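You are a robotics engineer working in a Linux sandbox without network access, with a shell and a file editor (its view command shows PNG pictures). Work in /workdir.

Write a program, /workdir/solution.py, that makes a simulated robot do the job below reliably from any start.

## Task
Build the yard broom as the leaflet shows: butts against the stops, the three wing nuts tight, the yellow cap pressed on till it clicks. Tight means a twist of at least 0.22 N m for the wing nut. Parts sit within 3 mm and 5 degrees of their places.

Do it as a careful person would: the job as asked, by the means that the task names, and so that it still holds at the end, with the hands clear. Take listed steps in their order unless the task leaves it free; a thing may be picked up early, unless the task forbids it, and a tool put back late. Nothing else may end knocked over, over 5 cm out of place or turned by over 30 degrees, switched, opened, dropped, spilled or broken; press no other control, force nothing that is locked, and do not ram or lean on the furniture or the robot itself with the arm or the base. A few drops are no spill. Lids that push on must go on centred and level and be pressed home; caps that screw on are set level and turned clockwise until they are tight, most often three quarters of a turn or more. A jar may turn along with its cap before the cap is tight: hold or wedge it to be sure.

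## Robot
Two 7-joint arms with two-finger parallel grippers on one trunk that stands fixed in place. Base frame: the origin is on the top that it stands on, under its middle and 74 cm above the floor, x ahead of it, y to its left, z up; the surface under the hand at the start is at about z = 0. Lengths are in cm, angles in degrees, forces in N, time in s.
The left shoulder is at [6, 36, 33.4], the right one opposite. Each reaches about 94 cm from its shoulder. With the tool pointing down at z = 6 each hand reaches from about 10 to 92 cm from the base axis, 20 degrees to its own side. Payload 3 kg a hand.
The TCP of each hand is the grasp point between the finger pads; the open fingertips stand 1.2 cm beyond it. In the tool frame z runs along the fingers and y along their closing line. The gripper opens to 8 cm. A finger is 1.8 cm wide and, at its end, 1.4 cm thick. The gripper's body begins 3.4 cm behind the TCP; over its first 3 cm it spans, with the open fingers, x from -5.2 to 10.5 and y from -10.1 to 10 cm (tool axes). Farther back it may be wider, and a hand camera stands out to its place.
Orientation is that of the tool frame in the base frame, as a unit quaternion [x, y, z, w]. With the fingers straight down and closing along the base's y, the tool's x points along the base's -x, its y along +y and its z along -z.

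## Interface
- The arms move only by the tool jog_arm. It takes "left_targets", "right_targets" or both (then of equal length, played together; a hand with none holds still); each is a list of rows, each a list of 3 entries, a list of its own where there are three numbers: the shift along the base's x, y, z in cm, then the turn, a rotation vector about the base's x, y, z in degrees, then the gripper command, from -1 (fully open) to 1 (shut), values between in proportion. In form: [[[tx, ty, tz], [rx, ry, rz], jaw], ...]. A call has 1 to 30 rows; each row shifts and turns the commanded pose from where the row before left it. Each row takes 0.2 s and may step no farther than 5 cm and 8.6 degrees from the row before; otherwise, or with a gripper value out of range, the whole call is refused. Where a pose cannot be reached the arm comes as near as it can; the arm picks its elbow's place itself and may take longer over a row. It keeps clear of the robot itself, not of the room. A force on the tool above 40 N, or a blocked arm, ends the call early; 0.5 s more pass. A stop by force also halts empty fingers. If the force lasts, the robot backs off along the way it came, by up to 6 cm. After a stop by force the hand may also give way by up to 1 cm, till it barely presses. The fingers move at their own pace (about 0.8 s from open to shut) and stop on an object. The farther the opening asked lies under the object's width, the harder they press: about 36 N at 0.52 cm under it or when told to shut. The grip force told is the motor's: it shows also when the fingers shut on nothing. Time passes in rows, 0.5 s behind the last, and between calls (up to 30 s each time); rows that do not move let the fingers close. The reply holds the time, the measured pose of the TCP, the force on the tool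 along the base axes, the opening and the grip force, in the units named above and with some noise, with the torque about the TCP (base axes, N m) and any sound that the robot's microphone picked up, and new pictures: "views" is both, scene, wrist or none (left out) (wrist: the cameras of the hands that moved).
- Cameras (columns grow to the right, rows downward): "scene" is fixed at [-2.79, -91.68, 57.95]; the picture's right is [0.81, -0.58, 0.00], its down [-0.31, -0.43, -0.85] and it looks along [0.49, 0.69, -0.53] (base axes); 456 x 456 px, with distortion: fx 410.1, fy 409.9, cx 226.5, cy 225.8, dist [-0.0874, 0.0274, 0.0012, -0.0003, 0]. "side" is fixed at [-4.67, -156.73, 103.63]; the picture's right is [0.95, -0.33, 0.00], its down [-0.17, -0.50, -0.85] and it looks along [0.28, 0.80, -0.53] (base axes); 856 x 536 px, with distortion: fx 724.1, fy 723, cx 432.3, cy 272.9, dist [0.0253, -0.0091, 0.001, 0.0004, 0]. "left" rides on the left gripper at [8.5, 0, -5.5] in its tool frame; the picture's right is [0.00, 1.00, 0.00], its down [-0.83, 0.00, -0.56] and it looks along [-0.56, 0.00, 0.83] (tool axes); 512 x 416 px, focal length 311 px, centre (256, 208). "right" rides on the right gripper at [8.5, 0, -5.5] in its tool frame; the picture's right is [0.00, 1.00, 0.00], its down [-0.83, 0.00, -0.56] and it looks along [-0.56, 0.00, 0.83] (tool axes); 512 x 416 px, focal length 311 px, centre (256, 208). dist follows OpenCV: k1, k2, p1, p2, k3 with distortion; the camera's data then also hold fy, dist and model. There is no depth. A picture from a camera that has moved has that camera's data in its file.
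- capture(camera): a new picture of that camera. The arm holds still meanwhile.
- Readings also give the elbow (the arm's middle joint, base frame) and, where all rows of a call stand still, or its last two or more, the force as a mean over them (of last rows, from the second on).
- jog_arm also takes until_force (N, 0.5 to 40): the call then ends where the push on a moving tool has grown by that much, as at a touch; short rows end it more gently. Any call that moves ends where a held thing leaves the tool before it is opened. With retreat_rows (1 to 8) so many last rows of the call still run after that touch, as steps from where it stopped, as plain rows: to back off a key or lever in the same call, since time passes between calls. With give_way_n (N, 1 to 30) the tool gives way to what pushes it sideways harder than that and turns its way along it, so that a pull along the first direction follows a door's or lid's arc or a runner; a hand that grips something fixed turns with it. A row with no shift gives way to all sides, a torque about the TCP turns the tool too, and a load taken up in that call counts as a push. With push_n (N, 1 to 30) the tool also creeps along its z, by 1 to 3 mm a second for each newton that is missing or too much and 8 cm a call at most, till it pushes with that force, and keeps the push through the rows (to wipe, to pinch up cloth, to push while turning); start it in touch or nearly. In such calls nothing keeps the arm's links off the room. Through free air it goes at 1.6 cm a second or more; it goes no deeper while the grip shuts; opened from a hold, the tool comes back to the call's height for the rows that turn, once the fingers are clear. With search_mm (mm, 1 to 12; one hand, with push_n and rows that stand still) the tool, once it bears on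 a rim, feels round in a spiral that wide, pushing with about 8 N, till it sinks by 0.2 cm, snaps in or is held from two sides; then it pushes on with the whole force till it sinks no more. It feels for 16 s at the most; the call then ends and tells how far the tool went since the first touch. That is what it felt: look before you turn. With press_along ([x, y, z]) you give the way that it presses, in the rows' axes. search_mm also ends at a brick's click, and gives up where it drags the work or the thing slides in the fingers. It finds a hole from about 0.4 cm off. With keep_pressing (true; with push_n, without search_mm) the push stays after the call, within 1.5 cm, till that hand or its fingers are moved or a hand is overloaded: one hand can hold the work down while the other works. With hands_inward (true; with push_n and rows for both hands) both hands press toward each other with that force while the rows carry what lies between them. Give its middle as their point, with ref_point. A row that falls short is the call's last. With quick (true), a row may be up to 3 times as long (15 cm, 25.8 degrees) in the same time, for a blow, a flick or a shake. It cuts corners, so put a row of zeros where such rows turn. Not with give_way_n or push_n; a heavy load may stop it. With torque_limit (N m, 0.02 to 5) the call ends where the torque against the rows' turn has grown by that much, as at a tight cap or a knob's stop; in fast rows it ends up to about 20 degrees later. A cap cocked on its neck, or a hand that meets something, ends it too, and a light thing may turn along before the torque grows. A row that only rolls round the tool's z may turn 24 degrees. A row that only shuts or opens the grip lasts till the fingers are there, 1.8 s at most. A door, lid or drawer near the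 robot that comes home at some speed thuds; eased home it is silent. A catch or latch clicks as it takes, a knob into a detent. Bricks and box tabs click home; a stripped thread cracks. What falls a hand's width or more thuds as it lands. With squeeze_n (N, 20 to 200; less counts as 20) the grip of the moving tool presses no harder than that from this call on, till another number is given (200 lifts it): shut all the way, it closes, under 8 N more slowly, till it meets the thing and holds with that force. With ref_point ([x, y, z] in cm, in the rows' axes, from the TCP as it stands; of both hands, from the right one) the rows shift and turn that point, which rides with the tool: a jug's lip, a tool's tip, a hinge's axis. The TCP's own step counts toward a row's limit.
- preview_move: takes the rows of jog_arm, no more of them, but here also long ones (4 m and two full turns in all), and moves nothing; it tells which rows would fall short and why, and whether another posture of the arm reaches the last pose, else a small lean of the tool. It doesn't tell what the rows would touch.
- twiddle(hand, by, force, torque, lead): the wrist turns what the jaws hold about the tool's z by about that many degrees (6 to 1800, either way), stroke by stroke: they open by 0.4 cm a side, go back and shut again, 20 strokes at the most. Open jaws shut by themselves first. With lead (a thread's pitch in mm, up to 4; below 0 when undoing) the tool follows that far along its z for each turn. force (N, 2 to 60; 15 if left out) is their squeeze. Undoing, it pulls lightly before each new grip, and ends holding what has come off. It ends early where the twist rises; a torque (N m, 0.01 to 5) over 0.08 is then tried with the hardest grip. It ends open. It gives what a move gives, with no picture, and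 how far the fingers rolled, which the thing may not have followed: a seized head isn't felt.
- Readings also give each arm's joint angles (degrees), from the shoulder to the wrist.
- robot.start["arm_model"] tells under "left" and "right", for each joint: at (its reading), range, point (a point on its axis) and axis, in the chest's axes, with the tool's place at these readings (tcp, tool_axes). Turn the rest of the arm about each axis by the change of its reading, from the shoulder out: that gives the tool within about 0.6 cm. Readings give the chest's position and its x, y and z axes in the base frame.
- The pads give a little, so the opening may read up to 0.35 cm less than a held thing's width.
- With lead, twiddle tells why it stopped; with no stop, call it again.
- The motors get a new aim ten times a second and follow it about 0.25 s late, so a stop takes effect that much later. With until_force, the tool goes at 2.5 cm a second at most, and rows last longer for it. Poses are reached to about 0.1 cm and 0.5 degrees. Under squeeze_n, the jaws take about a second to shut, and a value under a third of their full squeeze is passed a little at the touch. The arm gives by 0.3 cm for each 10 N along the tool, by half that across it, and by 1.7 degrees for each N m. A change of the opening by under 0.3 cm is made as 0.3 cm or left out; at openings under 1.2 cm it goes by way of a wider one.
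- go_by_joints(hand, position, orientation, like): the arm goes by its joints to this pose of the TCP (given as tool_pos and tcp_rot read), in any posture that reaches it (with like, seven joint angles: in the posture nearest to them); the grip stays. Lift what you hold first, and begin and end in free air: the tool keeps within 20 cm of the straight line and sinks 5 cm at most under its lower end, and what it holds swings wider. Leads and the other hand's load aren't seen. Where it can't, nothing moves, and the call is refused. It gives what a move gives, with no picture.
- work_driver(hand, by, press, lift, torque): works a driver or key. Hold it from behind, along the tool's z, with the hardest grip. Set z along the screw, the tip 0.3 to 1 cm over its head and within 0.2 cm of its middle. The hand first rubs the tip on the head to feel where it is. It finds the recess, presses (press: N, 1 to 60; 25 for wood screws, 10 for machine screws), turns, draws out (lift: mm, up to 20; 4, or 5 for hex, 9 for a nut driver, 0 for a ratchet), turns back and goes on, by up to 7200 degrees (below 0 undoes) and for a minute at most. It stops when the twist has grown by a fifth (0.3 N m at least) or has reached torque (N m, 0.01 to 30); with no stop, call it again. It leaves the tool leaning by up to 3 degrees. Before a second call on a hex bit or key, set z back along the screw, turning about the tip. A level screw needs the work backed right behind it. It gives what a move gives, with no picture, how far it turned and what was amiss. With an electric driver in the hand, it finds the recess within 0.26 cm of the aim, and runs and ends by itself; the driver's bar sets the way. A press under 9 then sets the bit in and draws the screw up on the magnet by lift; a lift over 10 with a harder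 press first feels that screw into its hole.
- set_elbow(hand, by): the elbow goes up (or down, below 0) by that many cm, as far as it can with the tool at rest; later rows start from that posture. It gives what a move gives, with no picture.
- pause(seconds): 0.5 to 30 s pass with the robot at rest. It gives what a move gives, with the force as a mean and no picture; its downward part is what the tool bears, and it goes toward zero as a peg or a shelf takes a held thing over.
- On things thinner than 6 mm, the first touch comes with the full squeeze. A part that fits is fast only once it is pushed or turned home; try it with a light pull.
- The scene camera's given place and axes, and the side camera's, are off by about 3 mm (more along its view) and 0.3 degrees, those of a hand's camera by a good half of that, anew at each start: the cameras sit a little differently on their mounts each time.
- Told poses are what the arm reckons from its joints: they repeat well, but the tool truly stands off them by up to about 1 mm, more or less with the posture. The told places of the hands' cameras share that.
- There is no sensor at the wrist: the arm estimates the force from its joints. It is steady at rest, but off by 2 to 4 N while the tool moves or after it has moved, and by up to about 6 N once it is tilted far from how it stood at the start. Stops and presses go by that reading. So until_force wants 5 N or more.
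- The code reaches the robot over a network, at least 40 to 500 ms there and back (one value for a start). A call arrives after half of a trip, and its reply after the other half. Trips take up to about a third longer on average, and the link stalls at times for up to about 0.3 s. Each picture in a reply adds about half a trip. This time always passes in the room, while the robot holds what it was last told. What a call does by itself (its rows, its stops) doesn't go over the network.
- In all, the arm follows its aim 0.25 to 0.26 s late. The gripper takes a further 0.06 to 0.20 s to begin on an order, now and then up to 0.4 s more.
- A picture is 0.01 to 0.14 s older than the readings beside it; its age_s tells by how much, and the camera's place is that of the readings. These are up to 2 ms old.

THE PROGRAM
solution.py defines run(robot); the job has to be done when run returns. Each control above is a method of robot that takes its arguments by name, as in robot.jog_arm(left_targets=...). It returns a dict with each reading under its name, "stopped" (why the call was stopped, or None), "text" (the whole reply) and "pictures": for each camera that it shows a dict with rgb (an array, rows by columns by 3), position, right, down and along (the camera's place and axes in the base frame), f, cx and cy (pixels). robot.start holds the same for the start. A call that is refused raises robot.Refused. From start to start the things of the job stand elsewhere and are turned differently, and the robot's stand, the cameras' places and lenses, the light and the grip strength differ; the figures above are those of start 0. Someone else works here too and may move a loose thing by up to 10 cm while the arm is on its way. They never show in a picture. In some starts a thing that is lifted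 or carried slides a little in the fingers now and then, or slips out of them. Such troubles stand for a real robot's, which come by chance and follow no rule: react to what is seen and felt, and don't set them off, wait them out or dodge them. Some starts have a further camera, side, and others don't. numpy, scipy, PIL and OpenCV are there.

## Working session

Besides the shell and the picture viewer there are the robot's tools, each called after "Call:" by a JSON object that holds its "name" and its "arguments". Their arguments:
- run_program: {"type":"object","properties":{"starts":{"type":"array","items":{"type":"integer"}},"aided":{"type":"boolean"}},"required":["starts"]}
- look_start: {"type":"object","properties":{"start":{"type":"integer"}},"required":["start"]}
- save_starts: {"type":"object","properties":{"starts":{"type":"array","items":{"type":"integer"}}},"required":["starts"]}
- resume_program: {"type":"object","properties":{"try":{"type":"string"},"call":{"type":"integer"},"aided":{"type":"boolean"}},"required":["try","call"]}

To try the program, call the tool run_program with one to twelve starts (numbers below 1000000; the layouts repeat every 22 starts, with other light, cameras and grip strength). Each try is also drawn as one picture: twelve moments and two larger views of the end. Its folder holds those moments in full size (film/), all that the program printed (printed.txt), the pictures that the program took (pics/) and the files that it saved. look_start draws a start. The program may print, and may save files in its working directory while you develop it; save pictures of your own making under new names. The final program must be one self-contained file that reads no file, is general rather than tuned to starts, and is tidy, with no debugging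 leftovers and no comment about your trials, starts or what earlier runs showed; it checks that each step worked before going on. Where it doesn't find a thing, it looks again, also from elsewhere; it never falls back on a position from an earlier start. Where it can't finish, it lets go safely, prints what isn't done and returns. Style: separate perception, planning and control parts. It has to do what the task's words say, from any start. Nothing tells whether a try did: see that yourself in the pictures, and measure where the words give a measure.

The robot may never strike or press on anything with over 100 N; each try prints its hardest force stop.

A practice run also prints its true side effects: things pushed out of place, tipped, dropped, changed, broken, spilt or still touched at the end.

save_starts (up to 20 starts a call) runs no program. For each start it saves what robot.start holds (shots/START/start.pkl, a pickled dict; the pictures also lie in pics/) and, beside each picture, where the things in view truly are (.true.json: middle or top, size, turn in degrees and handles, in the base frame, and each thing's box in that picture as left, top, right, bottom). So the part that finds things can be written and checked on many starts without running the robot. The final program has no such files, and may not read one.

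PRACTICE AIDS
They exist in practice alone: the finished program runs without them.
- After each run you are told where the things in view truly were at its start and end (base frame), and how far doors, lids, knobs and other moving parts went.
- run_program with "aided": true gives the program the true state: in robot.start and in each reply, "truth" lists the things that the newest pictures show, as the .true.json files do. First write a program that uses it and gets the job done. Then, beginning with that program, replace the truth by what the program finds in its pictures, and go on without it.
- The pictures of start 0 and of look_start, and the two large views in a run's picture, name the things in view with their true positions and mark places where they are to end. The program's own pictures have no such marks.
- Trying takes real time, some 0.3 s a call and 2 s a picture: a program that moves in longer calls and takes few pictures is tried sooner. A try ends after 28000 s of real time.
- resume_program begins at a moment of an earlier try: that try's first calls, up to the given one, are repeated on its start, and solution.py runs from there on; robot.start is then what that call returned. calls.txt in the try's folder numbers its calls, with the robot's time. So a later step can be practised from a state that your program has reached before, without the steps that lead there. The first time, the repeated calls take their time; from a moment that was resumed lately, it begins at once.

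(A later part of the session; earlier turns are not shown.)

```bash
cd /workdir && cat src/p00*.py src/p10*.py
```

```text
"""Build the yard broom of the leaflet with two arms and their hand cameras.

Lengths are in cm, angles in degrees, forces in N. The file has five parts: the
shapes of the things, perception, planning, control, and the steps of the job.
"""
import contextlib
import copy
import functools
import itertools
from collections import namedtuple

import cv2
import numpy as np
from scipy import ndimage
from scipy.spatial.transform import Rotation

EX, EY, EZ = np.eye(3)


class Trouble(Exception):
    """A step did not work out; the message tells what was seen or felt."""


class NoWay(Trouble):
    """A hand cannot get to where it was sent, and has not set out."""


def unit(v):
    v = np.asarray(v, float)
    return v / np.maximum(np.linalg.norm(v, axis=-1, keepdims=True), 1e-12)


def wrap(angle, period=360.0):
    return (angle + period / 2) % period - period / 2


def heading(v):
    return float(np.degrees(np.arctan2(v[1], v[0])))


def level(yaw):
    """The level unit vector with this heading."""
    return np.array([np.cos(np.radians(yaw)), np.sin(np.radians(yaw)), 0.0])


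def turn(vector):
    """Rotation matrix of a rotation vector in degrees."""
    return cv2.Rodrigues(np.radians(np.asarray(vector, float)))[0]


def turn_vector(matrix):
    return np.degrees(Rotation.from_matrix(matrix).as_rotvec())


class Pose:
    """A rigid motion: rotation matrix R, then shift p."""

    def __init__(self, p=(0, 0, 0), R=None):
        self.p = np.array(p, float)
        self.R = np.eye(3) if R is None else np.array(R, float)

    @staticmethod
    def flat(x, y, z, yaw):
        return Pose((x, y, z), turn(yaw * EZ))

    @property
    def yaw(self):
        return heading(self.R[:, 0])

    def __call__(self, points):
        return np.asarray(points, float) @ self.R.T + self.p

    def __matmul__(self, other):
        return Pose(self(other.p), self.R @ other.R)

    def inv(self):
        return Pose(-self.R.T @ self.p, self.R.T)

    def shifted(self, shift):
        return Pose(self.p + shift, self.R)

    def varied(self, change):
        """The pose after a shift change[:3] and a turn change[3:], both in its own axes."""
        return self @ Pose(change[:3], turn(change[3:6]))


def tool_pose(p, yaw=0.0, pitch=0.0, roll=0.0):
    """Fingers down, the camera looking along yaw; pitch > 0 points the fingers that way too."""
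    return Pose(p, turn(yaw * EZ) @ turn(-pitch * EY) @ turn(roll * EX) @ np.diag([-1.0, 1.0, -1.0]))


# ======================================================================================
# Shapes of the things. Each is a function of the eye's place, in the thing's own axes,
# and lists the edges that show from there. The named cue is stronger on an edge's left.
# ======================================================================================

Edge = namedtuple("Edge", "points tangents cue")

# Shell and cover: origin on the underside, x toward the handle.
OUTLINE = np.array([(-7.4, -12), (0.95, -12), (7.4, -2.33), (7.4, 2.33), (0.95, 12), (-7.4, 12)])
STUDS = np.array([(-3.915, 10.61, 0), (-3.915, -10.61, 0), (4.195, 0, 0)])
SHELL_FLOOR, STUD_TOP, STUD_RADIUS, HOLE_RADIUS = 0.6, 4.8, 0.3, 0.35
FAN_CENTRE, FAN_STEP, STOP_RADIUS, STOP_THICK, STOP_TOP = 52.9, 2.37, 53.28, 0.53, 2.19
COVER_THICK, KNOB_X, KNOB_WIDTH, KNOB_TOP = 0.6, -3.915, 2.0, 2.2
# Clamp bar: origin on its top face, y along it. The tray's origin is its middle, x toward the bar.
BAR_HALF, BAR_THICK, BAR_ON_TRAY = (1.3, 11.8), 0.3, (2.94, 0.0, 2.3)
TRAY_HALF, TRAY_TOP = (4.8, 13.5), 0.8
WASHERS_ON_TRAY = [(-2.7, y, 1.9) for y in (1.5, 6.5, 11.5)]
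WASHER_RADIUS, WASHER_THICK = 1.08, 0.2
# Bundle, handle, grip and cap: x along the axis, from the butt, the thick end or the mouth.
BUNDLE_LENGTH, BUTT_RADIUS, TIP_RADIUS, TIE, TIE_RADIUS = 35.0, 0.9, 1.5, (9.5, 11.3), 1.1
HANDLE_LENGTH, HANDLE_STEP, HANDLE_RADIUS, SPIGOT_RADIUS, HANDLE_HOLE = 33.0, 20.0, 1.2, 1.0, 3.1
GRIP_LENGTH, GRIP_RADIUS = 11.0, 1.47
CAP_BODY, CAP_LENGTH, CAP_RADIUS, CAP_DEPTH = 2.3, 4.3, 1.4, 2.0
# Wing nut: origin on its underside, z along the thread, the wings along x.
BOSS_RADIUS, BOSS_HEIGHT, WING_HALF = 0.7, 0.9, 0.13
WING = np.array([(0.7, 0.3), (1.12, 0.5), (1.7, 1.3), (1.65, 1.7), (1.45, 1.9), (1.2, 1.88), (0.87, 1.74),
                 (0.56, 0.9)])
# The leaflet's board: origin at the middle of its foot, x away from the reader.
LEAFLET_HALF, LEAFLET_LEAN = 21.0, 58.0


def line(a, b, count, cue, margin=0.07):
    a, b = np.array(a, float), np.array(b, float)
    share = np.linspace(margin, 1 - margin, count)[:, None]
    return Edge(a + share * (b - a), np.tile(unit(b - a), (count, 1)), cue)


def arc(centre, radius, count, cue, start=0.0, end=360.0, e1=EX, e2=EY):
    angle = np.radians(start + (np.arange(count) + 0.5) / count * (end - start))[:, None]
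    spoke = np.cos(angle) * e1 + np.sin(angle) * e2
    tangent = np.sign(end - start) * (np.cos(angle) * e2 - np.sin(angle) * e1)
    return Edge(np.asarray(centre) + radius * spoke, tangent, cue)


def polygon(corners, z, spacing, cue):
    """The sides of a level polygon whose corners run anticlockwise."""
    return [line((*a, z), (*b, z), max(3, int(np.linalg.norm(b - a) / spacing)), cue)
            for a, b in zip(corners, np.roll(corners, -1, axis=0))]


def rectangle(half_x, half_y, centre=(0, 0)):
    return np.array([(-1, -1), (1, -1), (1, 1), (-1, 1)]) * (half_x, half_y) + centre


def eye_axes(a, axis, eye):
    """Across the axis: the direction to the eye, the one at right angles, and the distance."""
    toward = eye - a - axis * ((eye - a) @ axis)
    return unit(toward), np.cross(axis, unit(toward)), np.linalg.norm(toward)


def flanks(a, b, radius_a, radius_b, eye, count, cue):
    """The two outlines of a round rod from a to b."""
    a, b = np.array(a, float), np.array(b, float)
    near, side, distance = eye_axes(a, unit(b - a), eye)
    lean = min(radius_a / max(distance, 1e-6), 0.95)
    right, left = (lean * near + sign * np.sqrt(1 - lean ** 2) * side for sign in (1, -1))
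    return [line(a + radius_a * right, b + radius_b * right, count, cue),
            line(b + radius_b * left, a + radius_a * left, count, cue)]


def rod_end(centre, outward, radius, eye, count, cue, spread=60.0):
    """The part of a rod's end that stands against the background."""
    centre = np.array(centre, float)
    near, side, _ = eye_axes(centre, outward, eye)
    if (eye - centre) @ outward > 0:
        return arc(centre, radius, count, cue, -spread, spread, -near, -side)
    return arc(centre, radius, count, cue, spread, -spread, near, side)


def stud_edges(eye, foot):
    edges = []
    for stud in STUDS:
        edges += flanks(stud + foot * EZ, stud + (STUD_TOP - 0.1) * EZ, STUD_RADIUS, STUD_RADIUS,
                        eye, 5, "any")
        edges.append(arc(stud + STUD_TOP * EZ, 0.2, 8, "any"))
    return edges


def stud_shape(eye):
    """The end of one stud, from its top: its grey is warmer than the blue of the cover."""
    return (flanks(-1.1 * EZ, -0.1 * EZ, STUD_RADIUS, STUD_RADIUS, eye, 5, "warm")
            + [rod_end(-0.1 * EZ, EZ, STUD_RADIUS, eye, 12, "warm", 85)])


def shell_shape(eye):
    edges = polygon(OUTLINE, SHELL_FLOOR, 0.6, "blue")
    for radius in (STOP_RADIUS, STOP_RADIUS - STOP_THICK):
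        edges.append(arc((FAN_CENTRE, 0, STOP_TOP), radius, 24, "any", 171, 189))
    for y in (-1.67, -1.29, 1.29, 1.67):
        edges.append(line((1.25, y, 1.88), (7.17, y, 1.88), 8, "any"))
    return edges + stud_edges(eye, 3.0)


def cover_shape(eye):
    holes = [arc(stud + COVER_THICK * EZ, HOLE_RADIUS, 12, "dark") for stud in STUDS]
    return polygon(OUTLINE, COVER_THICK, 0.6, "blue") + holes


def bar_shape(eye):
    holes = [arc((0, stud[1], 0), HOLE_RADIUS, 16, "any") for stud in STUDS[:2]]
    return polygon(rectangle(*BAR_HALF), 0.0, 0.35, "any") + holes


def tray_shape(eye):
    """The three sides that the bar does not hide, and the bar."""
    sides = polygon(rectangle(*TRAY_HALF), TRAY_TOP, 0.4, "warm")
    return sides[:1] + sides[2:] + polygon(rectangle(*BAR_HALF, BAR_ON_TRAY[:2]), BAR_ON_TRAY[2], 0.8, "any")


def washer_shape(eye):
    return [arc(-0.05 * EZ, WASHER_RADIUS, 36, "any"), arc((0, 0, 0), 0.33, 16, "any")]


def bundle_shape(eye):
    """From close by, the stripes of the sticks drown all but the tie. Its ends are less exact than the butt."""
    start, end = TIE[0] * EX, TIE[1] * EX
    close = np.hypot(eye[1], eye[2]) < 8.0
    tie = (flanks(start, end, TIE_RADIUS, TIE_RADIUS, eye, 12 if close else 4, "green")
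           + [rod_end(centre, outward, 1.0, eye, 12 if close else 3, "green", 45)
              for centre, outward in ((start, -EX), (end, EX))])
    if close:
        return tie
    return (tie + flanks((0, 0, 0), start, BUTT_RADIUS, BUTT_RADIUS, eye, 16, "warm")
            + flanks(end, BUNDLE_LENGTH * EX, BUTT_RADIUS, TIP_RADIUS - 0.05, eye, 30, "warm")
            + [rod_end((0, 0, 0), -EX, BUTT_RADIUS, eye, 20, "warm")])


def handle_shape(eye):
    step, end = HANDLE_STEP * EX, HANDLE_LENGTH * EX
    return (flanks((0, 0, 0), step, HANDLE_RADIUS, HANDLE_RADIUS, eye, 36, "warm")
            + flanks(step, end, SPIGOT_RADIUS, SPIGOT_RADIUS, eye, 24, "warm")
            + [rod_end((0, 0, 0), -EX, HANDLE_RADIUS, eye, 8, "warm"),
               rod_end(end, EX, SPIGOT_RADIUS, eye, 8, "warm"),
               arc((HANDLE_HOLE, 0, HANDLE_RADIUS - 0.02), HOLE_RADIUS, 20, "dark")])


def grip_shape(eye):
    end = GRIP_LENGTH * EX
    return (flanks((0, 0, 0), end, GRIP_RADIUS, GRIP_RADIUS, eye, 24, "dark")
            + [rod_end((0, 0, 0), -EX, GRIP_RADIUS, eye, 12, "dark", 70),
               rod_end(end, EX, GRIP_RADIUS, eye, 12, "dark", 70)])


def cap_shape(eye):
    end = CAP_BODY * EX
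    shoulder = rod_end(end, EX, CAP_RADIUS, eye, 12, "yellow", 85)
    beside_loop = np.r_[0:4, 8:12]
    return (flanks((0, 0, 0), end, CAP_RADIUS, CAP_RADIUS, eye, 10, "yellow")
            + [rod_end((0, 0, 0), -EX, CAP_RADIUS, eye, 16, "yellow", 75),
               Edge(shoulder.points[beside_loop], shoulder.tangents[beside_loop], "yellow")])


def nut_shape(eye):
    top = BOSS_HEIGHT * EZ
    edges = flanks((0, 0, 0), top, BOSS_RADIUS, BOSS_RADIUS, eye, 4, "any")
    edges.append(rod_end((0, 0, 0), -EZ, BOSS_RADIUS, eye, 8, "any"))
    if unit(eye)[2] > 0.4:
        edges += [arc(top, BOSS_RADIUS, 20, "any"), arc(top, 0.36, 12, "any")]
    else:
        edges.append(rod_end(top, EZ, BOSS_RADIUS, eye, 6, "any", 45))
    for side in (1, -1):
        for (xa, za), (xb, zb) in zip(WING, WING[1:]):
            count = max(1, int(np.hypot(xb - xa, zb - za) / 0.16))
            rim_shows = unit(eye) @ unit((side * (zb - za), 0, xa - xb)) > 0.45
            for y in (WING_HALF, -WING_HALF) if rim_shows else (np.copysign(WING_HALF, eye[1]),):
                edges.append(line((side * xa, y, za), (side * xb, y, zb), count, "any", 0.5 / count))
    return edges


def leaflet_shape(eye):
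    foot, up = LEAFLET_HALF * EY, 12.0 * (turn(-LEAFLET_LEAN * EY) @ EX)
    return [line(foot, -foot, 40, "light"), line(-foot, up - foot, 14, "light"),
            line(up + foot, foot, 14, "light")]


def pads_shape(opening):
    """The black finger pads as the hand's own camera sees them, in the tool's axes."""
    sides = [((0.85, 0.1, 0.942), (0.85, 0.8, 0.942), 8), ((0.896, 0.94, 0.8), (0.896, 0.94, -0.45), 14),
             ((0.55, 0.842, -0.56), (-0.65, 0.842, -0.56), 10),
             ((-0.85, 0.75, -0.592), (-0.85, 0.15, -0.592), 8), ((-0.85, 0.006, -0.5), (-0.85, 0.006, -0.05), 6)]
    out, mirror = opening / 2 * EY, np.array([1, -1, 1])
    return ([line(b + out, a + out, count, "dark") for a, b, count in sides]
            + [line((a + out) * mirror, (b + out) * mirror, count, "dark") for a, b, count in sides])
```

```bash
cd /workdir && cat src/p20*.py src/p30*.py
```

```text
# ======================================================================================
# Perception
# ======================================================================================

CAMERA_MOUNT = Pose((8.5, 0, -5.5), turn(-34.2 * EY) @ turn(90 * EZ))

Fit = namedtuple("Fit", "pose share seen")


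class Camera:
    """What is known of one hand camera: how it sits off its told place, and its colour cast."""

    def __init__(self):
        self.offset = Pose()
        self.gains = np.ones(3, np.float32)


class View:
    """One picture of a hand camera, with the poses of the camera and of its tool."""

    def __init__(self, picture, camera, opening):
        u, _, vt = np.linalg.svd(np.column_stack([picture[k] for k in ("right", "down", "along")]))
        told = Pose(picture["position"], u @ vt)
        self.tool = told @ CAMERA_MOUNT.inv()
        self.eye = told @ camera.offset
        self.rgb = np.asarray(picture["rgb"], np.float32) * camera.gains
        self.focal = picture["f"]
        self.centre = np.array([picture["cx"], picture["cy"]]) - 0.5
        self.opening = opening
        self.clear = np.ones(self.rgb.shape[:2], np.uint8)
        self._cues = {}
        self._hide_fingers()

    def _hide_fingers(self):
        rings = [(1.0, 0.95, -0.06, 1.5), (-0.65, 1.0, -0.06, 1.6), (-0.65, 1.0, 0.7, 1.6), (-4.0, 1.3, 0.2, 3.0)]
        for side in (1, -1):
            for pair in (rings[:2], rings[2:]):
                self.hide(self.tool([(sx * half, side * (self.opening / 2 + y), z)
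                                     for z, half, *ys in pair for y in ys for sx in (1, -1)]))

    def outline(self, corners):
        """The pixels that the convex body with these corners covers."""
        hull = cv2.convexHull(np.clip(self.project(corners) * 8, -30000, 30000).astype(np.int32))
        return cv2.fillConvexPoly(np.zeros_like(self.clear), hull, 1, shift=3)

    def hide(self, corners):
        """Leave out of account whatever lies behind the body with these corners."""
        self.clear &= 1 - cv2.dilate(self.outline(corners), np.ones((5, 5)))

    def project(self, points):
        local = (np.asarray(points, float) - self.eye.p) @ self.eye.R
        return local[..., :2] / np.maximum(local[..., 2:], 0.05) * self.focal + self.centre

    def on_level(self, pixels, z):
        """Where the rays of these pixels meet the height z."""
        flat = (np.asarray(pixels, float) - self.centre) / self.focal
        rays = np.concatenate([flat, np.ones_like(flat[..., :1])], -1) @ self.eye.R.T
        return self.eye.p + rays * (z - self.eye.p[2]) / np.minimum(rays[..., 2:], -1e-3)

    def sample(self, image, pixels, mode=cv2.INTER_LINEAR):
        shape = pixels.shape[:-1]
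        flat = np.clip(pixels, -1e4, 1e4).astype(np.float32).reshape(-1, 2)
        grid = np.concatenate([flat, np.zeros((-len(flat) % 1024, 2), np.float32)]).reshape(-1, 1024, 2)
        values = cv2.remap(image, grid, None, mode, borderMode=cv2.BORDER_REPLICATE)
        return values.reshape(-1, *image.shape[2:])[:len(flat)].reshape(*shape, *image.shape[2:])

    def shows(self, pixels, border=3):
        far = np.array(self.clear.shape[::-1]) - 1 - border
        inside = np.all((pixels >= border) & (pixels <= far), axis=-1)
        return inside & (self.sample(self.clear, pixels, cv2.INTER_NEAREST) > 0)

    def cue(self, name):
        """The picture as one number a pixel (three for "any") that marks a kind of surface."""
        if name not in self._cues:
            red, green, blue = np.moveaxis(self.rgb, -1, 0)
            self._cues[name] = np.ascontiguousarray({
                "any": lambda: self.rgb * 0.58,
                "light": lambda: self.rgb.mean(-1),
                "dark": lambda: -self.rgb.mean(-1),
                "blue": lambda: blue - red,
                "warm": lambda: 90 * np.log((red + 20) / (blue + 20)),
                "green": lambda: 1.5 * green - red - 0.5 * blue,
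                "yellow": lambda: (red + green) / 2 - blue,
            }[name](), np.float32)
        return self._cues[name]

    def mask(self, colour):
        """The pixels that have the colour of a kind of thing."""
        if "mask " + colour not in self._cues:
            red, green, blue = np.moveaxis(np.log(cv2.GaussianBlur(self.rgb, (0, 0), 0.8) + 6), -1, 0)
            self._cues["mask " + colour] = (self.clear & {
                "blue": lambda: blue - red > 0.5,
                "green": lambda: (green - red > 0.15) & (green - blue > 0.3),
                "yellow": lambda: (green - blue > 0.72) & (red - green < 0.33) & (red - green > -0.1),
                "warm": lambda: (red - blue > 0.17) & (red - green > 0.02),
                "brown": lambda: (red - blue > 0.42) & (red - green > 0.23),
                "plain": lambda: red - blue < 0.17,
                "pale": lambda: (np.abs(red - blue) < 0.17) & (green > np.median(green) + 0.2),
                "black": lambda: (np.abs(red - blue) < 0.5) & (green < np.percentile(green, 70) - 0.75),
            }[colour]()).astype(np.uint8)
        return self._cues["mask " + colour]


def gather(edges):
    """One array each for the points, the tangents and the cues of a list of edges."""
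    return (np.vstack([e.points for e in edges]), np.vstack([e.tangents for e in edges]),
            np.concatenate([[e.cue] * len(e.points) for e in edges]))


def image_normals(view, points, tangents):
    """The pixels of edge points, and the unit normals there that point to the cue's side."""
    pixels = view.project(points)
    along = unit(view.project(points + 0.01 * tangents) - pixels)
    return pixels, along[..., ::-1] * (1, -1)


def edge_offsets(view, pixels, normals, cue, reach):
    """How far along its normal each point's edge lies in the picture, and how strong it is."""
    steps = np.arange(-reach - 2.0, reach + 2.01, 0.5)
    spots = (pixels[:, None, None] + steps[:, None, None] * normals[:, None, None]
             + np.array([-1.0, 0, 1])[:, None] * (normals[:, ::-1] * (1, -1))[:, None, None])
    profile = view.sample(view.cue(cue), spots, cv2.INTER_CUBIC).mean(2)
    slope = 2 * ndimage.gaussian_filter1d(profile, 1.5, axis=1, order=1)
    if slope.ndim == 3:
        slope = np.linalg.norm(slope, axis=-1)
    before, here, after = slope[:, :-2], slope[:, 1:-1], slope[:, 2:]
    peaks = np.where((here >= before) & (here > after), here, 0) * np.exp(-0.7 * (steps[1:-1] / reach) ** 2)
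    row, best = np.arange(len(pixels)), np.argmax(peaks, 1)
    before, here, after = before[row, best], here[row, best], after[row, best]
    fine = 0.25 * (before - after) / np.minimum(before - 2 * here + after, -1e-6)
    return steps[best + 1] + np.clip(fine, -0.5, 0.5), np.where(peaks[row, best] > 0, here, 0)


def match_edges(shape, pose, view, reach):
    """Per edge point that shows: its offset, its strength, and the offset's gain per change of pose."""
    points, tangents, cues = gather(shape(pose.inv()(view.eye.p)))
    pixels, normals = image_normals(view, pose(points), tangents @ pose.R.T)
    keep = view.shows(pixels)
    points, cues, pixels, normals = points[keep], cues[keep], pixels[keep], normals[keep]
    offsets, strengths = np.zeros((2, len(points)))
    for cue in set(cues):
        mine = cues == cue
        offsets[mine], strengths[mine] = edge_offsets(view, pixels[mine], normals[mine], cue, reach)
    local = (pose(points) - view.eye.p) @ view.eye.R
    slant = -np.sum(normals * local[:, :2], 1) / local[:, 2]
    per_shift = (np.column_stack([normals, slant]) * view.focal / local[:, 2:]) @ view.eye.R.T @ pose.R
    return offsets, strengths, np.hstack([per_shift, np.radians(np.cross(points, per_shift))])


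def fit_pose(shape, guess, views, slack, reaches=(8, 5, 3, 2, 1.5), axes=None):
    """Move a shape from a guessed pose till its edges lie on those of the pictures.

    slack tells how far it may stray along and about the x, y and z of axes (its own, if
    none are given). The fit also tells how many edge points show and what share was met.
    """
    axes = guess if axes is None else axes
    held = axes.inv() @ guess
    lever = np.cross(np.eye(3), held.p).T * np.pi / 180
    basis = np.block([[held.R.T, held.R.T @ lever], [np.zeros((3, 3)), held.R.T]]) * np.asarray(slack, float)
    state, pose = np.zeros(6), guess
    for reach in reaches:
        offsets, strengths, gains = map(np.concatenate, zip(*(match_edges(shape, pose, v, reach) for v in views)))
        if len(offsets) < 8:
            return Fit(pose, 0.0, len(offsets))
        trust, gains, step = np.clip((strengths - 1.5) / 4, 0, 1), gains @ basis, np.zeros(6)
        for scale in reach * np.array([1.0, 0.6, 0.4, 0.3, 0.25, 0.25]):
            weights = trust / (1 + ((offsets - gains @ step) / scale) ** 2) ** 2
            step = np.linalg.solve(gains.T * weights @ gains + np.eye(6), gains.T @ (weights * offsets) - state)
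        state += step
        pose = axes.varied(state * slack) @ held
    met = (np.abs(offsets - gains @ step) < 1.0) & (strengths > 2.5)
    return Fit(pose, float(met.mean()), len(offsets))


def edge_scores(shape, pose, view, shifts, blur):
    """How well a shape's edges are met (0 to 1) for each of many small shifts of one pose."""
    points, tangents, cues = gather(shape(pose.inv()(view.eye.p)))
    pixels, normals = image_normals(view, pose(points), tangents @ pose.R.T)
    pixels = view.project(pose(points) + np.asarray(shifts)[:, None])
    votes = np.zeros(pixels.shape[:2])
    for cue in set(cues):
        mine = cues == cue
        slopes = view.sample(gradient(view, "light" if cue == "any" else cue, blur), pixels[:, mine])
        across = np.sum(slopes * normals[mine], -1) / np.sqrt(np.sum(slopes ** 2, -1) + (5.0 / blur) ** 2)
        votes[:, mine] = 1.5 * across ** 2 - 0.5 if cue == "any" else across * np.abs(across)
    shown = view.shows(pixels)
    return (votes * shown).sum(1) / np.maximum(shown.sum(1), 0.6 * len(points))


def gradient(view, cue, blur):
    key = f"slope {cue} {blur}"
    if key not in view._cues:
        smooth = cv2.GaussianBlur(view.cue(cue), (0, 0), blur)
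        view._cues[key] = np.dstack([cv2.Scharr(smooth, -1, 1, 0), cv2.Scharr(smooth, -1, 0, 1)]) / 32
    return view._cues[key]


def level_shifts(span, step):
    ticks = np.arange(-int(span / step), int(span / step) + 1) * step
    return np.array([(x, y, 0) for x in ticks for y in ticks])


def search_pose(shape, poses, views, shifts, blur=1.5, keep=1):
    """The best few of all these poses under all these shifts."""
    found = []
    for pose in poses:
        scores = sum(edge_scores(shape, pose, view, shifts, blur) for view in views)
        found.append((scores.max(), pose.shifted(shifts[np.argmax(scores)])))
    return [pose for _, pose in sorted(found, key=lambda item: -item[0])[:keep]]


def best_fit(shape, guesses, views, slack, **options):
    return max((fit_pose(shape, guess, views, slack, **options) for guess in guesses), key=lambda fit: fit.share)


def calibrate(camera, pictures, opening):
    """Take a camera's colour cast from the grey table, and its place from the finger pads."""
    camera.offset, camera.gains = Pose(), np.ones(3, np.float32)
    views = [View(picture, camera, opening) for picture in pictures]
    pixels = np.vstack([view.rgb[view.clear > 0][::7] for view in views]) + 1
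    tint = np.median(pixels / pixels.mean(1, keepdims=True), axis=0)
    camera.gains = (1 / tint).astype(np.float32)
    for view in views:
        view.eye = Pose()
        view.clear[:] = 1
    pads = lambda eye: pads_shape(opening)
    shifts, fits = level_shifts(0.64, 0.04), []
    for depth in (-0.5, -0.25, 0.0, 0.25, 0.5):
        tool, = search_pose(pads, [CAMERA_MOUNT.inv().shifted(depth * EZ)], views, shifts, 2.5)
        fits.append(fit_pose(pads, tool, views, (0.3, 0.3, 0.3, 0, 0, 0.2), (6, 4, 3, 2, 1.5, 1.5), Pose(tool.p)))
    best = max(fits, key=lambda fit: fit.share)
    if best.share > 0.5:
        camera.offset = CAMERA_MOUNT.inv() @ best.pose.inv()
    return best.share


TABLE = np.array([(-6.0, -85.0), (84.0, 100.0)])
ON_TABLE = (1.0, 1.0, 0.02, 0.0, 0.0, 4.0)
FINE = (4, 3, 2, 1.5)
BUNDLE_REST = Pose(BUTT_RADIUS * EZ, turn(-1.0 * EY))


class TopView:
    """Pictures laid together as if seen from straight above, true at the height z."""

    def __init__(self, views, z, step=0.4):
        corners = np.vstack([view.on_level([(0, 0), (511, 0), (0, 415), (511, 415)], 0.0) for view in views])
        low, high = np.clip([corners[:, :2].min(0), corners[:, :2].max(0)], *TABLE)
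        xs, ys = (np.arange(a, b + 2 * step, step) for a, b in zip(low, high))
        self.views, self.step = views, step
        self.points = np.stack(np.meshgrid(xs, ys, [z]), -1)[:, :, 0]
        self.pixels = [view.project(self.points) for view in views]
        self.shown = np.array([view.shows(pixels) for view, pixels in zip(views, self.pixels)])

    def mean(self, image_of):
        """Per cell, the mean over the views that show it; zero where none does."""
        values = [view.sample(np.float32(image_of(view)), pixels) for view, pixels in zip(self.views, self.pixels)]
        return np.float32((values * self.shown).sum(0) / np.maximum(self.shown.sum(0), 1))

    def evidence(self, colour):
        return self.mean(lambda view: 2.0 * view.mask(colour) - 1)

    def peaks(self, scores, least, apart, most=16):
        """The cells with the highest scores, best first, none closer to another than apart."""
        scores, found = scores.copy(), []
        while scores.max() > least and len(found) < most:
            cell = np.unravel_index(np.argmax(scores), scores.shape)
            found.append(cell)
            scores[np.linalg.norm(self.points - self.points[cell], axis=-1) < apart] = -1
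        return found

    def matches(self, stencil, yaws, least, apart):
        """Poses where a stencil fits. It lists (colour, polygon of that colour, polygon of its surround)."""
        size = int(max(np.linalg.norm(outer, axis=1).max() for _, _, outer in stencil) / self.step) + 1
        maps = [self.evidence(colour) for colour, _, _ in stencil]
        best, best_yaw = np.full((2, *maps[0].shape), -1.0)
        for yaw in yaws:
            scores, to_cells = 0, turn(yaw * EZ)[:2, :2].T / self.step
            for evidence, (_, *polygons) in zip(maps, stencil):
                inner, outer = (cv2.fillPoly(np.zeros((2 * size + 1, 2 * size + 1), np.float32),
                                             [np.int32(16 * (corners @ to_cells + size))], 1.0, shift=4)
                                for corners in polygons)
                ring = outer * (1 - inner)
                kernel = (inner / inner.sum() - ring / ring.sum()) / (2 * len(stencil))
                scores = scores + cv2.filter2D(evidence, -1, kernel, borderType=cv2.BORDER_CONSTANT)
            best_yaw[scores > best] = yaw
            best = np.maximum(best, scores)
        return [Pose(self.points[cell], turn(best_yaw[cell] * EZ)) for cell in self.peaks(best, least, apart)]


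def good(fits, share):
    """The poses of the fits that meet this share of their edges, best first."""
    return [fit.pose for fit in sorted(fits, key=lambda fit: -fit.share) if fit.share > share]


def half_turned(pose, length=0.0):
    """The pose end for end, of a thing that reaches this far along its x."""
    return pose @ Pose.flat(length, 0, 0, 180)


def standing(point, yaw=0.0):
    """The pose of a grip or cap that stands on its mouth."""
    return Pose(point, turn(yaw * EZ) @ turn(-90 * EY))


def lying_nut(middle, yaw, roll=0.0):
    """The pose of a nut on its side, with its thread along yaw."""
    return Pose(middle, turn(yaw * EZ) @ turn(90 * EY) @ turn((90 + roll) * EZ)) @ Pose(-0.95 * EZ)


def share_of(colour, points, views):
    """The share of these points that the views show in this colour."""
    votes = np.concatenate([view.sample(view.mask(colour), view.project(points))[view.shows(view.project(points))]
                            for view in views])
    return float(votes.mean()) if len(votes) else 0.0


def has_ribs(pose, views):
    """Tell a shell from a cover by how much the picture varies where the ribs are."""
    spots = pose([(x, side * y, 1.2) for x in np.arange(-6.6, -1, 0.4) for y in np.arange(6.6, 9, 0.1)
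                  for side in (1, -1)])
    slopes = [0.0]
    for view in views:
        pixels = view.project(spots)
        slope = np.linalg.norm(view.sample(gradient(view, "light", 1.0), pixels), axis=-1)
        slopes.extend((slope / (view.sample(view.cue("light"), pixels) + 1))[view.shows(pixels)])
    return np.median(slopes) > 0.021


def find_plates(views, ribbed):
    stencil = [("blue", OUTLINE * 0.97, OUTLINE * (1.3, 1.2))]
    fits = [fit_pose(shell_shape if ribbed else cover_shape, guess.shifted(-SHELL_FLOOR * EZ), views, ON_TABLE)
            for guess in TopView(views, SHELL_FLOOR).matches(stencil, range(0, 360, 6), 0.5, 14)]
    return [pose for pose in good(fits, 0.3) if has_ribs(pose, views) == ribbed]


def find_shells(views):
    return find_plates(views, True)


def find_covers(views):
    return find_plates(views, False)


def find_trays(views):
    """The tray shows as the strip of light wood beside the bar."""
    stencil = [("warm", rectangle(3.0, 13.3), rectangle(4.8, 15.0))]
    fits = [best_fit(tray_shape, [pose @ Pose((1.6, 0, -TRAY_TOP)) for pose in (strip, half_turned(strip))],
                     views, ON_TABLE)
            for strip in TopView(views, TRAY_TOP).matches(stencil, range(0, 180, 4), 0.45, 10)[:5]]
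    wood = np.array([(x, y, TRAY_TOP) for x in (-4.3, -0.5, 0.5) for y in range(-12, 13)])
    return [pose for pose in good(fits, 0.4)
            if share_of("warm", pose(wood), views) - share_of("brown", pose(wood), views) > 0.45][:1]


def find_bars(views):
    """The bar shows as a strip that lacks the colour of the tray, or is lighter than the table."""
    fits = []
    for colour, z in (("plain", BAR_ON_TRAY[2]), ("pale", BAR_THICK)):
        stencil = [(colour, rectangle(1.1, 11.6), rectangle(2.6, 13.0))]
        fits += [fit_pose(bar_shape, guess, views, (1, 1, 0.3, 0, 0, 4))
                 for guess in TopView(views, z).matches(stencil, range(0, 180, 3), 0.35, 8)[:4]]
    return good(fits, 0.65)[:1]


def find_bundles(views):
    tie = np.mean(TIE)
    body = np.array([(0, -0.8), (11, -0.8), (35, -1.3), (35, 1.3), (11, 0.8), (0, 0.8)]) - (tie, 0)
    stencil = [("green", rectangle(0.7, 0.8), rectangle(2.0, 1.0)),
               ("warm", body, rectangle(19.0, 2.0, (BUNDLE_LENGTH / 2 - tie, 0)))]
    rest = Pose((-tie, 0, -1.4)) @ BUNDLE_REST
    return good([fit_pose(bundle_shape, guess @ rest, views, (1.0, 0.5, 0.02, 0, 0, 2.0))
                 for guess in TopView(views, 1.4).matches(stencil, range(0, 360, 3), 0.5, 2.0)], 0.35)


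def find_handles(views):
    stencil = [("brown", rectangle(16.3, 0.9), rectangle(18.0, 2.6))]
    guesses = [guess @ Pose(-HANDLE_LENGTH / 2 * EX)
               for guess in TopView(views, HANDLE_RADIUS).matches(stencil, range(0, 180, 3), 0.4, 6)[:4]]
    return good([best_fit(handle_shape, (guess, half_turned(guess, HANDLE_LENGTH)), views, ON_TABLE)
                 for guess in guesses], 0.52)[:1]


def find_grips(views):
    """A standing grip is dark at every height over one spot; a lying one is a dark strip."""
    layers = [TopView(views, z) for z in (GRIP_RADIUS, 4.0, 6.5, 9.5)]
    top, dark = layers[0], sum(layer.evidence("black") for layer in layers) / len(layers)
    fits = [fit_pose(grip_shape, standing(top.points[cell] * (1, 1, 0)), views, (0.02, 1, 1, 0, 0, 0))
            for cell in top.peaks(cv2.blur(dark, (5, 5)) - cv2.blur(dark, (17, 17)), 0.4, 3.0, 10)]
    stencil = [("black", rectangle(5.3, 1.2), rectangle(7.0, 3.0))]
    fits += [fit_pose(grip_shape, guess @ Pose(-GRIP_LENGTH / 2 * EX), views, ON_TABLE)
             for guess in top.matches(stencil, range(0, 180, 6), 0.5, 6)[:6]]
    core = [(x, y, z) for x in range(1, 11) for y, z in ((0, 0), (0.8, 0), (-0.8, 0), (0, 0.8), (0, -0.8))]
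    return [pose for pose in good(fits, 0.55) if share_of("black", pose(core), views) > 0.8][:1]


def cap_overlap(pose, views):
    """How well a cap's body is filled with yellow, less the yellow that even its loop leaves out."""
    body = np.vstack([arc(x * EX, CAP_RADIUS, 16, "", e1=EY, e2=EZ).points for x in (0, CAP_BODY)])
    loop = np.vstack([arc(3.3 * EX, 1.0, 12, "", e2=across).points for across in (EY, EZ)])
    scores = []
    for view in views:
        if view.shows(view.project(pose(body))).all():
            inside, allowed, near = (view.outline(pose(points)) for points in (body, loop, body * 3 - (2.3, 0, 0)))
            yellow = view.mask("yellow")
            scores.append(((yellow & inside).sum() - (yellow & near & ~(inside | allowed)).sum()) / inside.sum())
    return np.mean(scores) if scores else 0.0


def find_caps(views):
    top, fits = TopView(views, CAP_RADIUS, 0.25), []
    for cell in top.peaks(cv2.blur(top.evidence("yellow"), (9, 9)), 0.3, 5.0, 4):
        middle = top.points[cell]
        tries = [fit_pose(cap_shape, standing(middle * (1, 1, 0)), views, (0.02, 0.5, 0.5, 0, 0, 0))]
        tries += [fit_pose(cap_shape, Pose(middle, turn(yaw * EZ)) @ Pose(-1.4 * EX), views, (0.5, 0.5, 0.02, 0, 0, 15))
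                  for yaw in range(0, 360, 30)]
        fits.append(max(tries, key=lambda fit: fit.share + 3 * cap_overlap(fit.pose, views)))
    return good(fits, 0.5)[:1]


def specks(view):
    """How much a picture varies both ways, round each pixel that has no colour."""
    shade = cv2.GaussianBlur(np.log(view.cue("light") + 15), (0, 0), 1.0)
    across, down = cv2.Scharr(shade, -1, 1, 0) / 32, cv2.Scharr(shade, -1, 0, 1) / 32
    coloured = view.mask("blue") | view.mask("green") | view.mask("yellow")
    grey = cv2.erode(view.clear & ~coloured, np.ones((5, 5))) * cv2.dilate(view.mask("plain"), np.ones((3, 3)))
    spread = 0.8 * view.focal / view.eye.p[2]
    a, b, c = (cv2.GaussianBlur(product * grey, (0, 0), spread) for product in (across ** 2, across * down, down ** 2))
    return np.sqrt(np.maximum((a + c) / 2 - np.hypot((a - c) / 2, b), 0) * spread / 6)


def find_specks(views, vacant):
    """Spots where small metal parts may lie, the likeliest first; vacant tells which points count."""
    top = TopView(views, 1.0, 0.3)
    scores = top.mean(specks)
    likely = scores > 0.012
    scores[likely] *= vacant(top.points[likely])
    scores *= scores >= cv2.dilate(scores, np.ones((7, 7)))
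    return [top.points[cell] for cell in top.peaks(scores, 0.012, 2.5, 8)]


def likeness(shape, fit, core, views):
    """A fit of a metal part, its share weighed by how well the edges' directions agree and its core is grey."""
    agreement = np.mean([edge_scores(shape, fit.pose, view, [(0, 0, 0)], 1.5)[0] for view in views])
    return fit._replace(share=(fit.share + agreement) / 2 * share_of("plain", fit.pose(core), views))


def fit_nut(spot, floor, views):
    """The best fit of a nut that stands or lies near this spot, on a floor of this height."""
    upright = [Pose.flat(*spot[:2], floor, yaw) for yaw in range(0, 180, 6)]
    lying = [lying_nut((*spot[:2], floor + BOSS_RADIUS), yaw, roll) for yaw in range(0, 360, 15) for roll in (-16, 0, 16)]
    core = [(side * x, y, z) for side in (1, -1) for x, y, z in
            ((0.35, 0.35, 0.85), (0.35, -0.35, 0.85), (0.9, 0, 0.8), (1.1, 0, 1.1), (1.3, 0, 1.4), (1.3, 0, 1.7))]
    return max((likeness(nut_shape, fit_pose(nut_shape, guess, views, slack, FINE), core, views)
                for poses, slack in ((upright, (0.2, 0.2, 0.02, 0, 0, 6)), (lying, (0.2, 0.05, 0.2, 2, 6, 8)))
                for guess in search_pose(nut_shape, poses, views, level_shifts(1.4, 0.1), keep=4)),
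               key=lambda fit: fit.share)


def fit_washer(spot, floor, views):
    """The best fit of a washer near this spot, on a floor of this height or on a rest of the tray."""
    poses = [Pose((*spot[:2], z)) for z in (floor + WASHER_THICK, WASHERS_ON_TRAY[0][2])]
    fit = best_fit(washer_shape, search_pose(washer_shape, poses, views, level_shifts(1.4, 0.1)), views,
                   (0.3, 0.3, 0.02, 0, 0, 0), reaches=FINE)
    return likeness(washer_shape, fit, arc((0, 0, 0), 0.75, 12, "").points, views)


def find_leaflets(views):
    """The leaflet stands beyond the parts: first the line of its foot, then its place along that."""
    top = TopView(views, 0.0)
    feet = top.matches([("pale", rectangle(1.0, 15.0, (1.0, 0)), rectangle(2.0, 15.0))], range(-20, 21, 2), 0.25, 12)
    fits = []
    for foot in [foot for foot in feet if foot.p[0] > 45][:3]:
        foot = fit_pose(leaflet_shape, foot, views, (1, 0, 0, 0, 0, 3)).pose
        foot, = search_pose(leaflet_shape, [foot], views, np.outer(np.arange(-25, 25, 0.2), foot.R[:, 1]), 2.0)
        fits.append(fit_pose(leaflet_shape, foot, views, ON_TABLE))
    return good(fits, 0.35)[:1]


def find_wall(views, beyond):
    """The y at which the table ends on the left: where the pictures grow lighter all along x."""
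    top = TopView(views, 0.0)
    rise = top.mean(lambda view: np.roll(view.cue("light"), -4, 1) / (np.roll(view.cue("light"), 4, 1) + 1) - 1)
    xs, ys = top.points[0, :, 0], top.points[:, 0, 1]
    rise = np.abs(np.median(rise[:, (xs > 25) & (xs < 75)], axis=1)) * (ys > beyond)
    return ys[np.argmax(rise)] - 1.5 if rise.max() > 0.08 else beyond + 6.0
```

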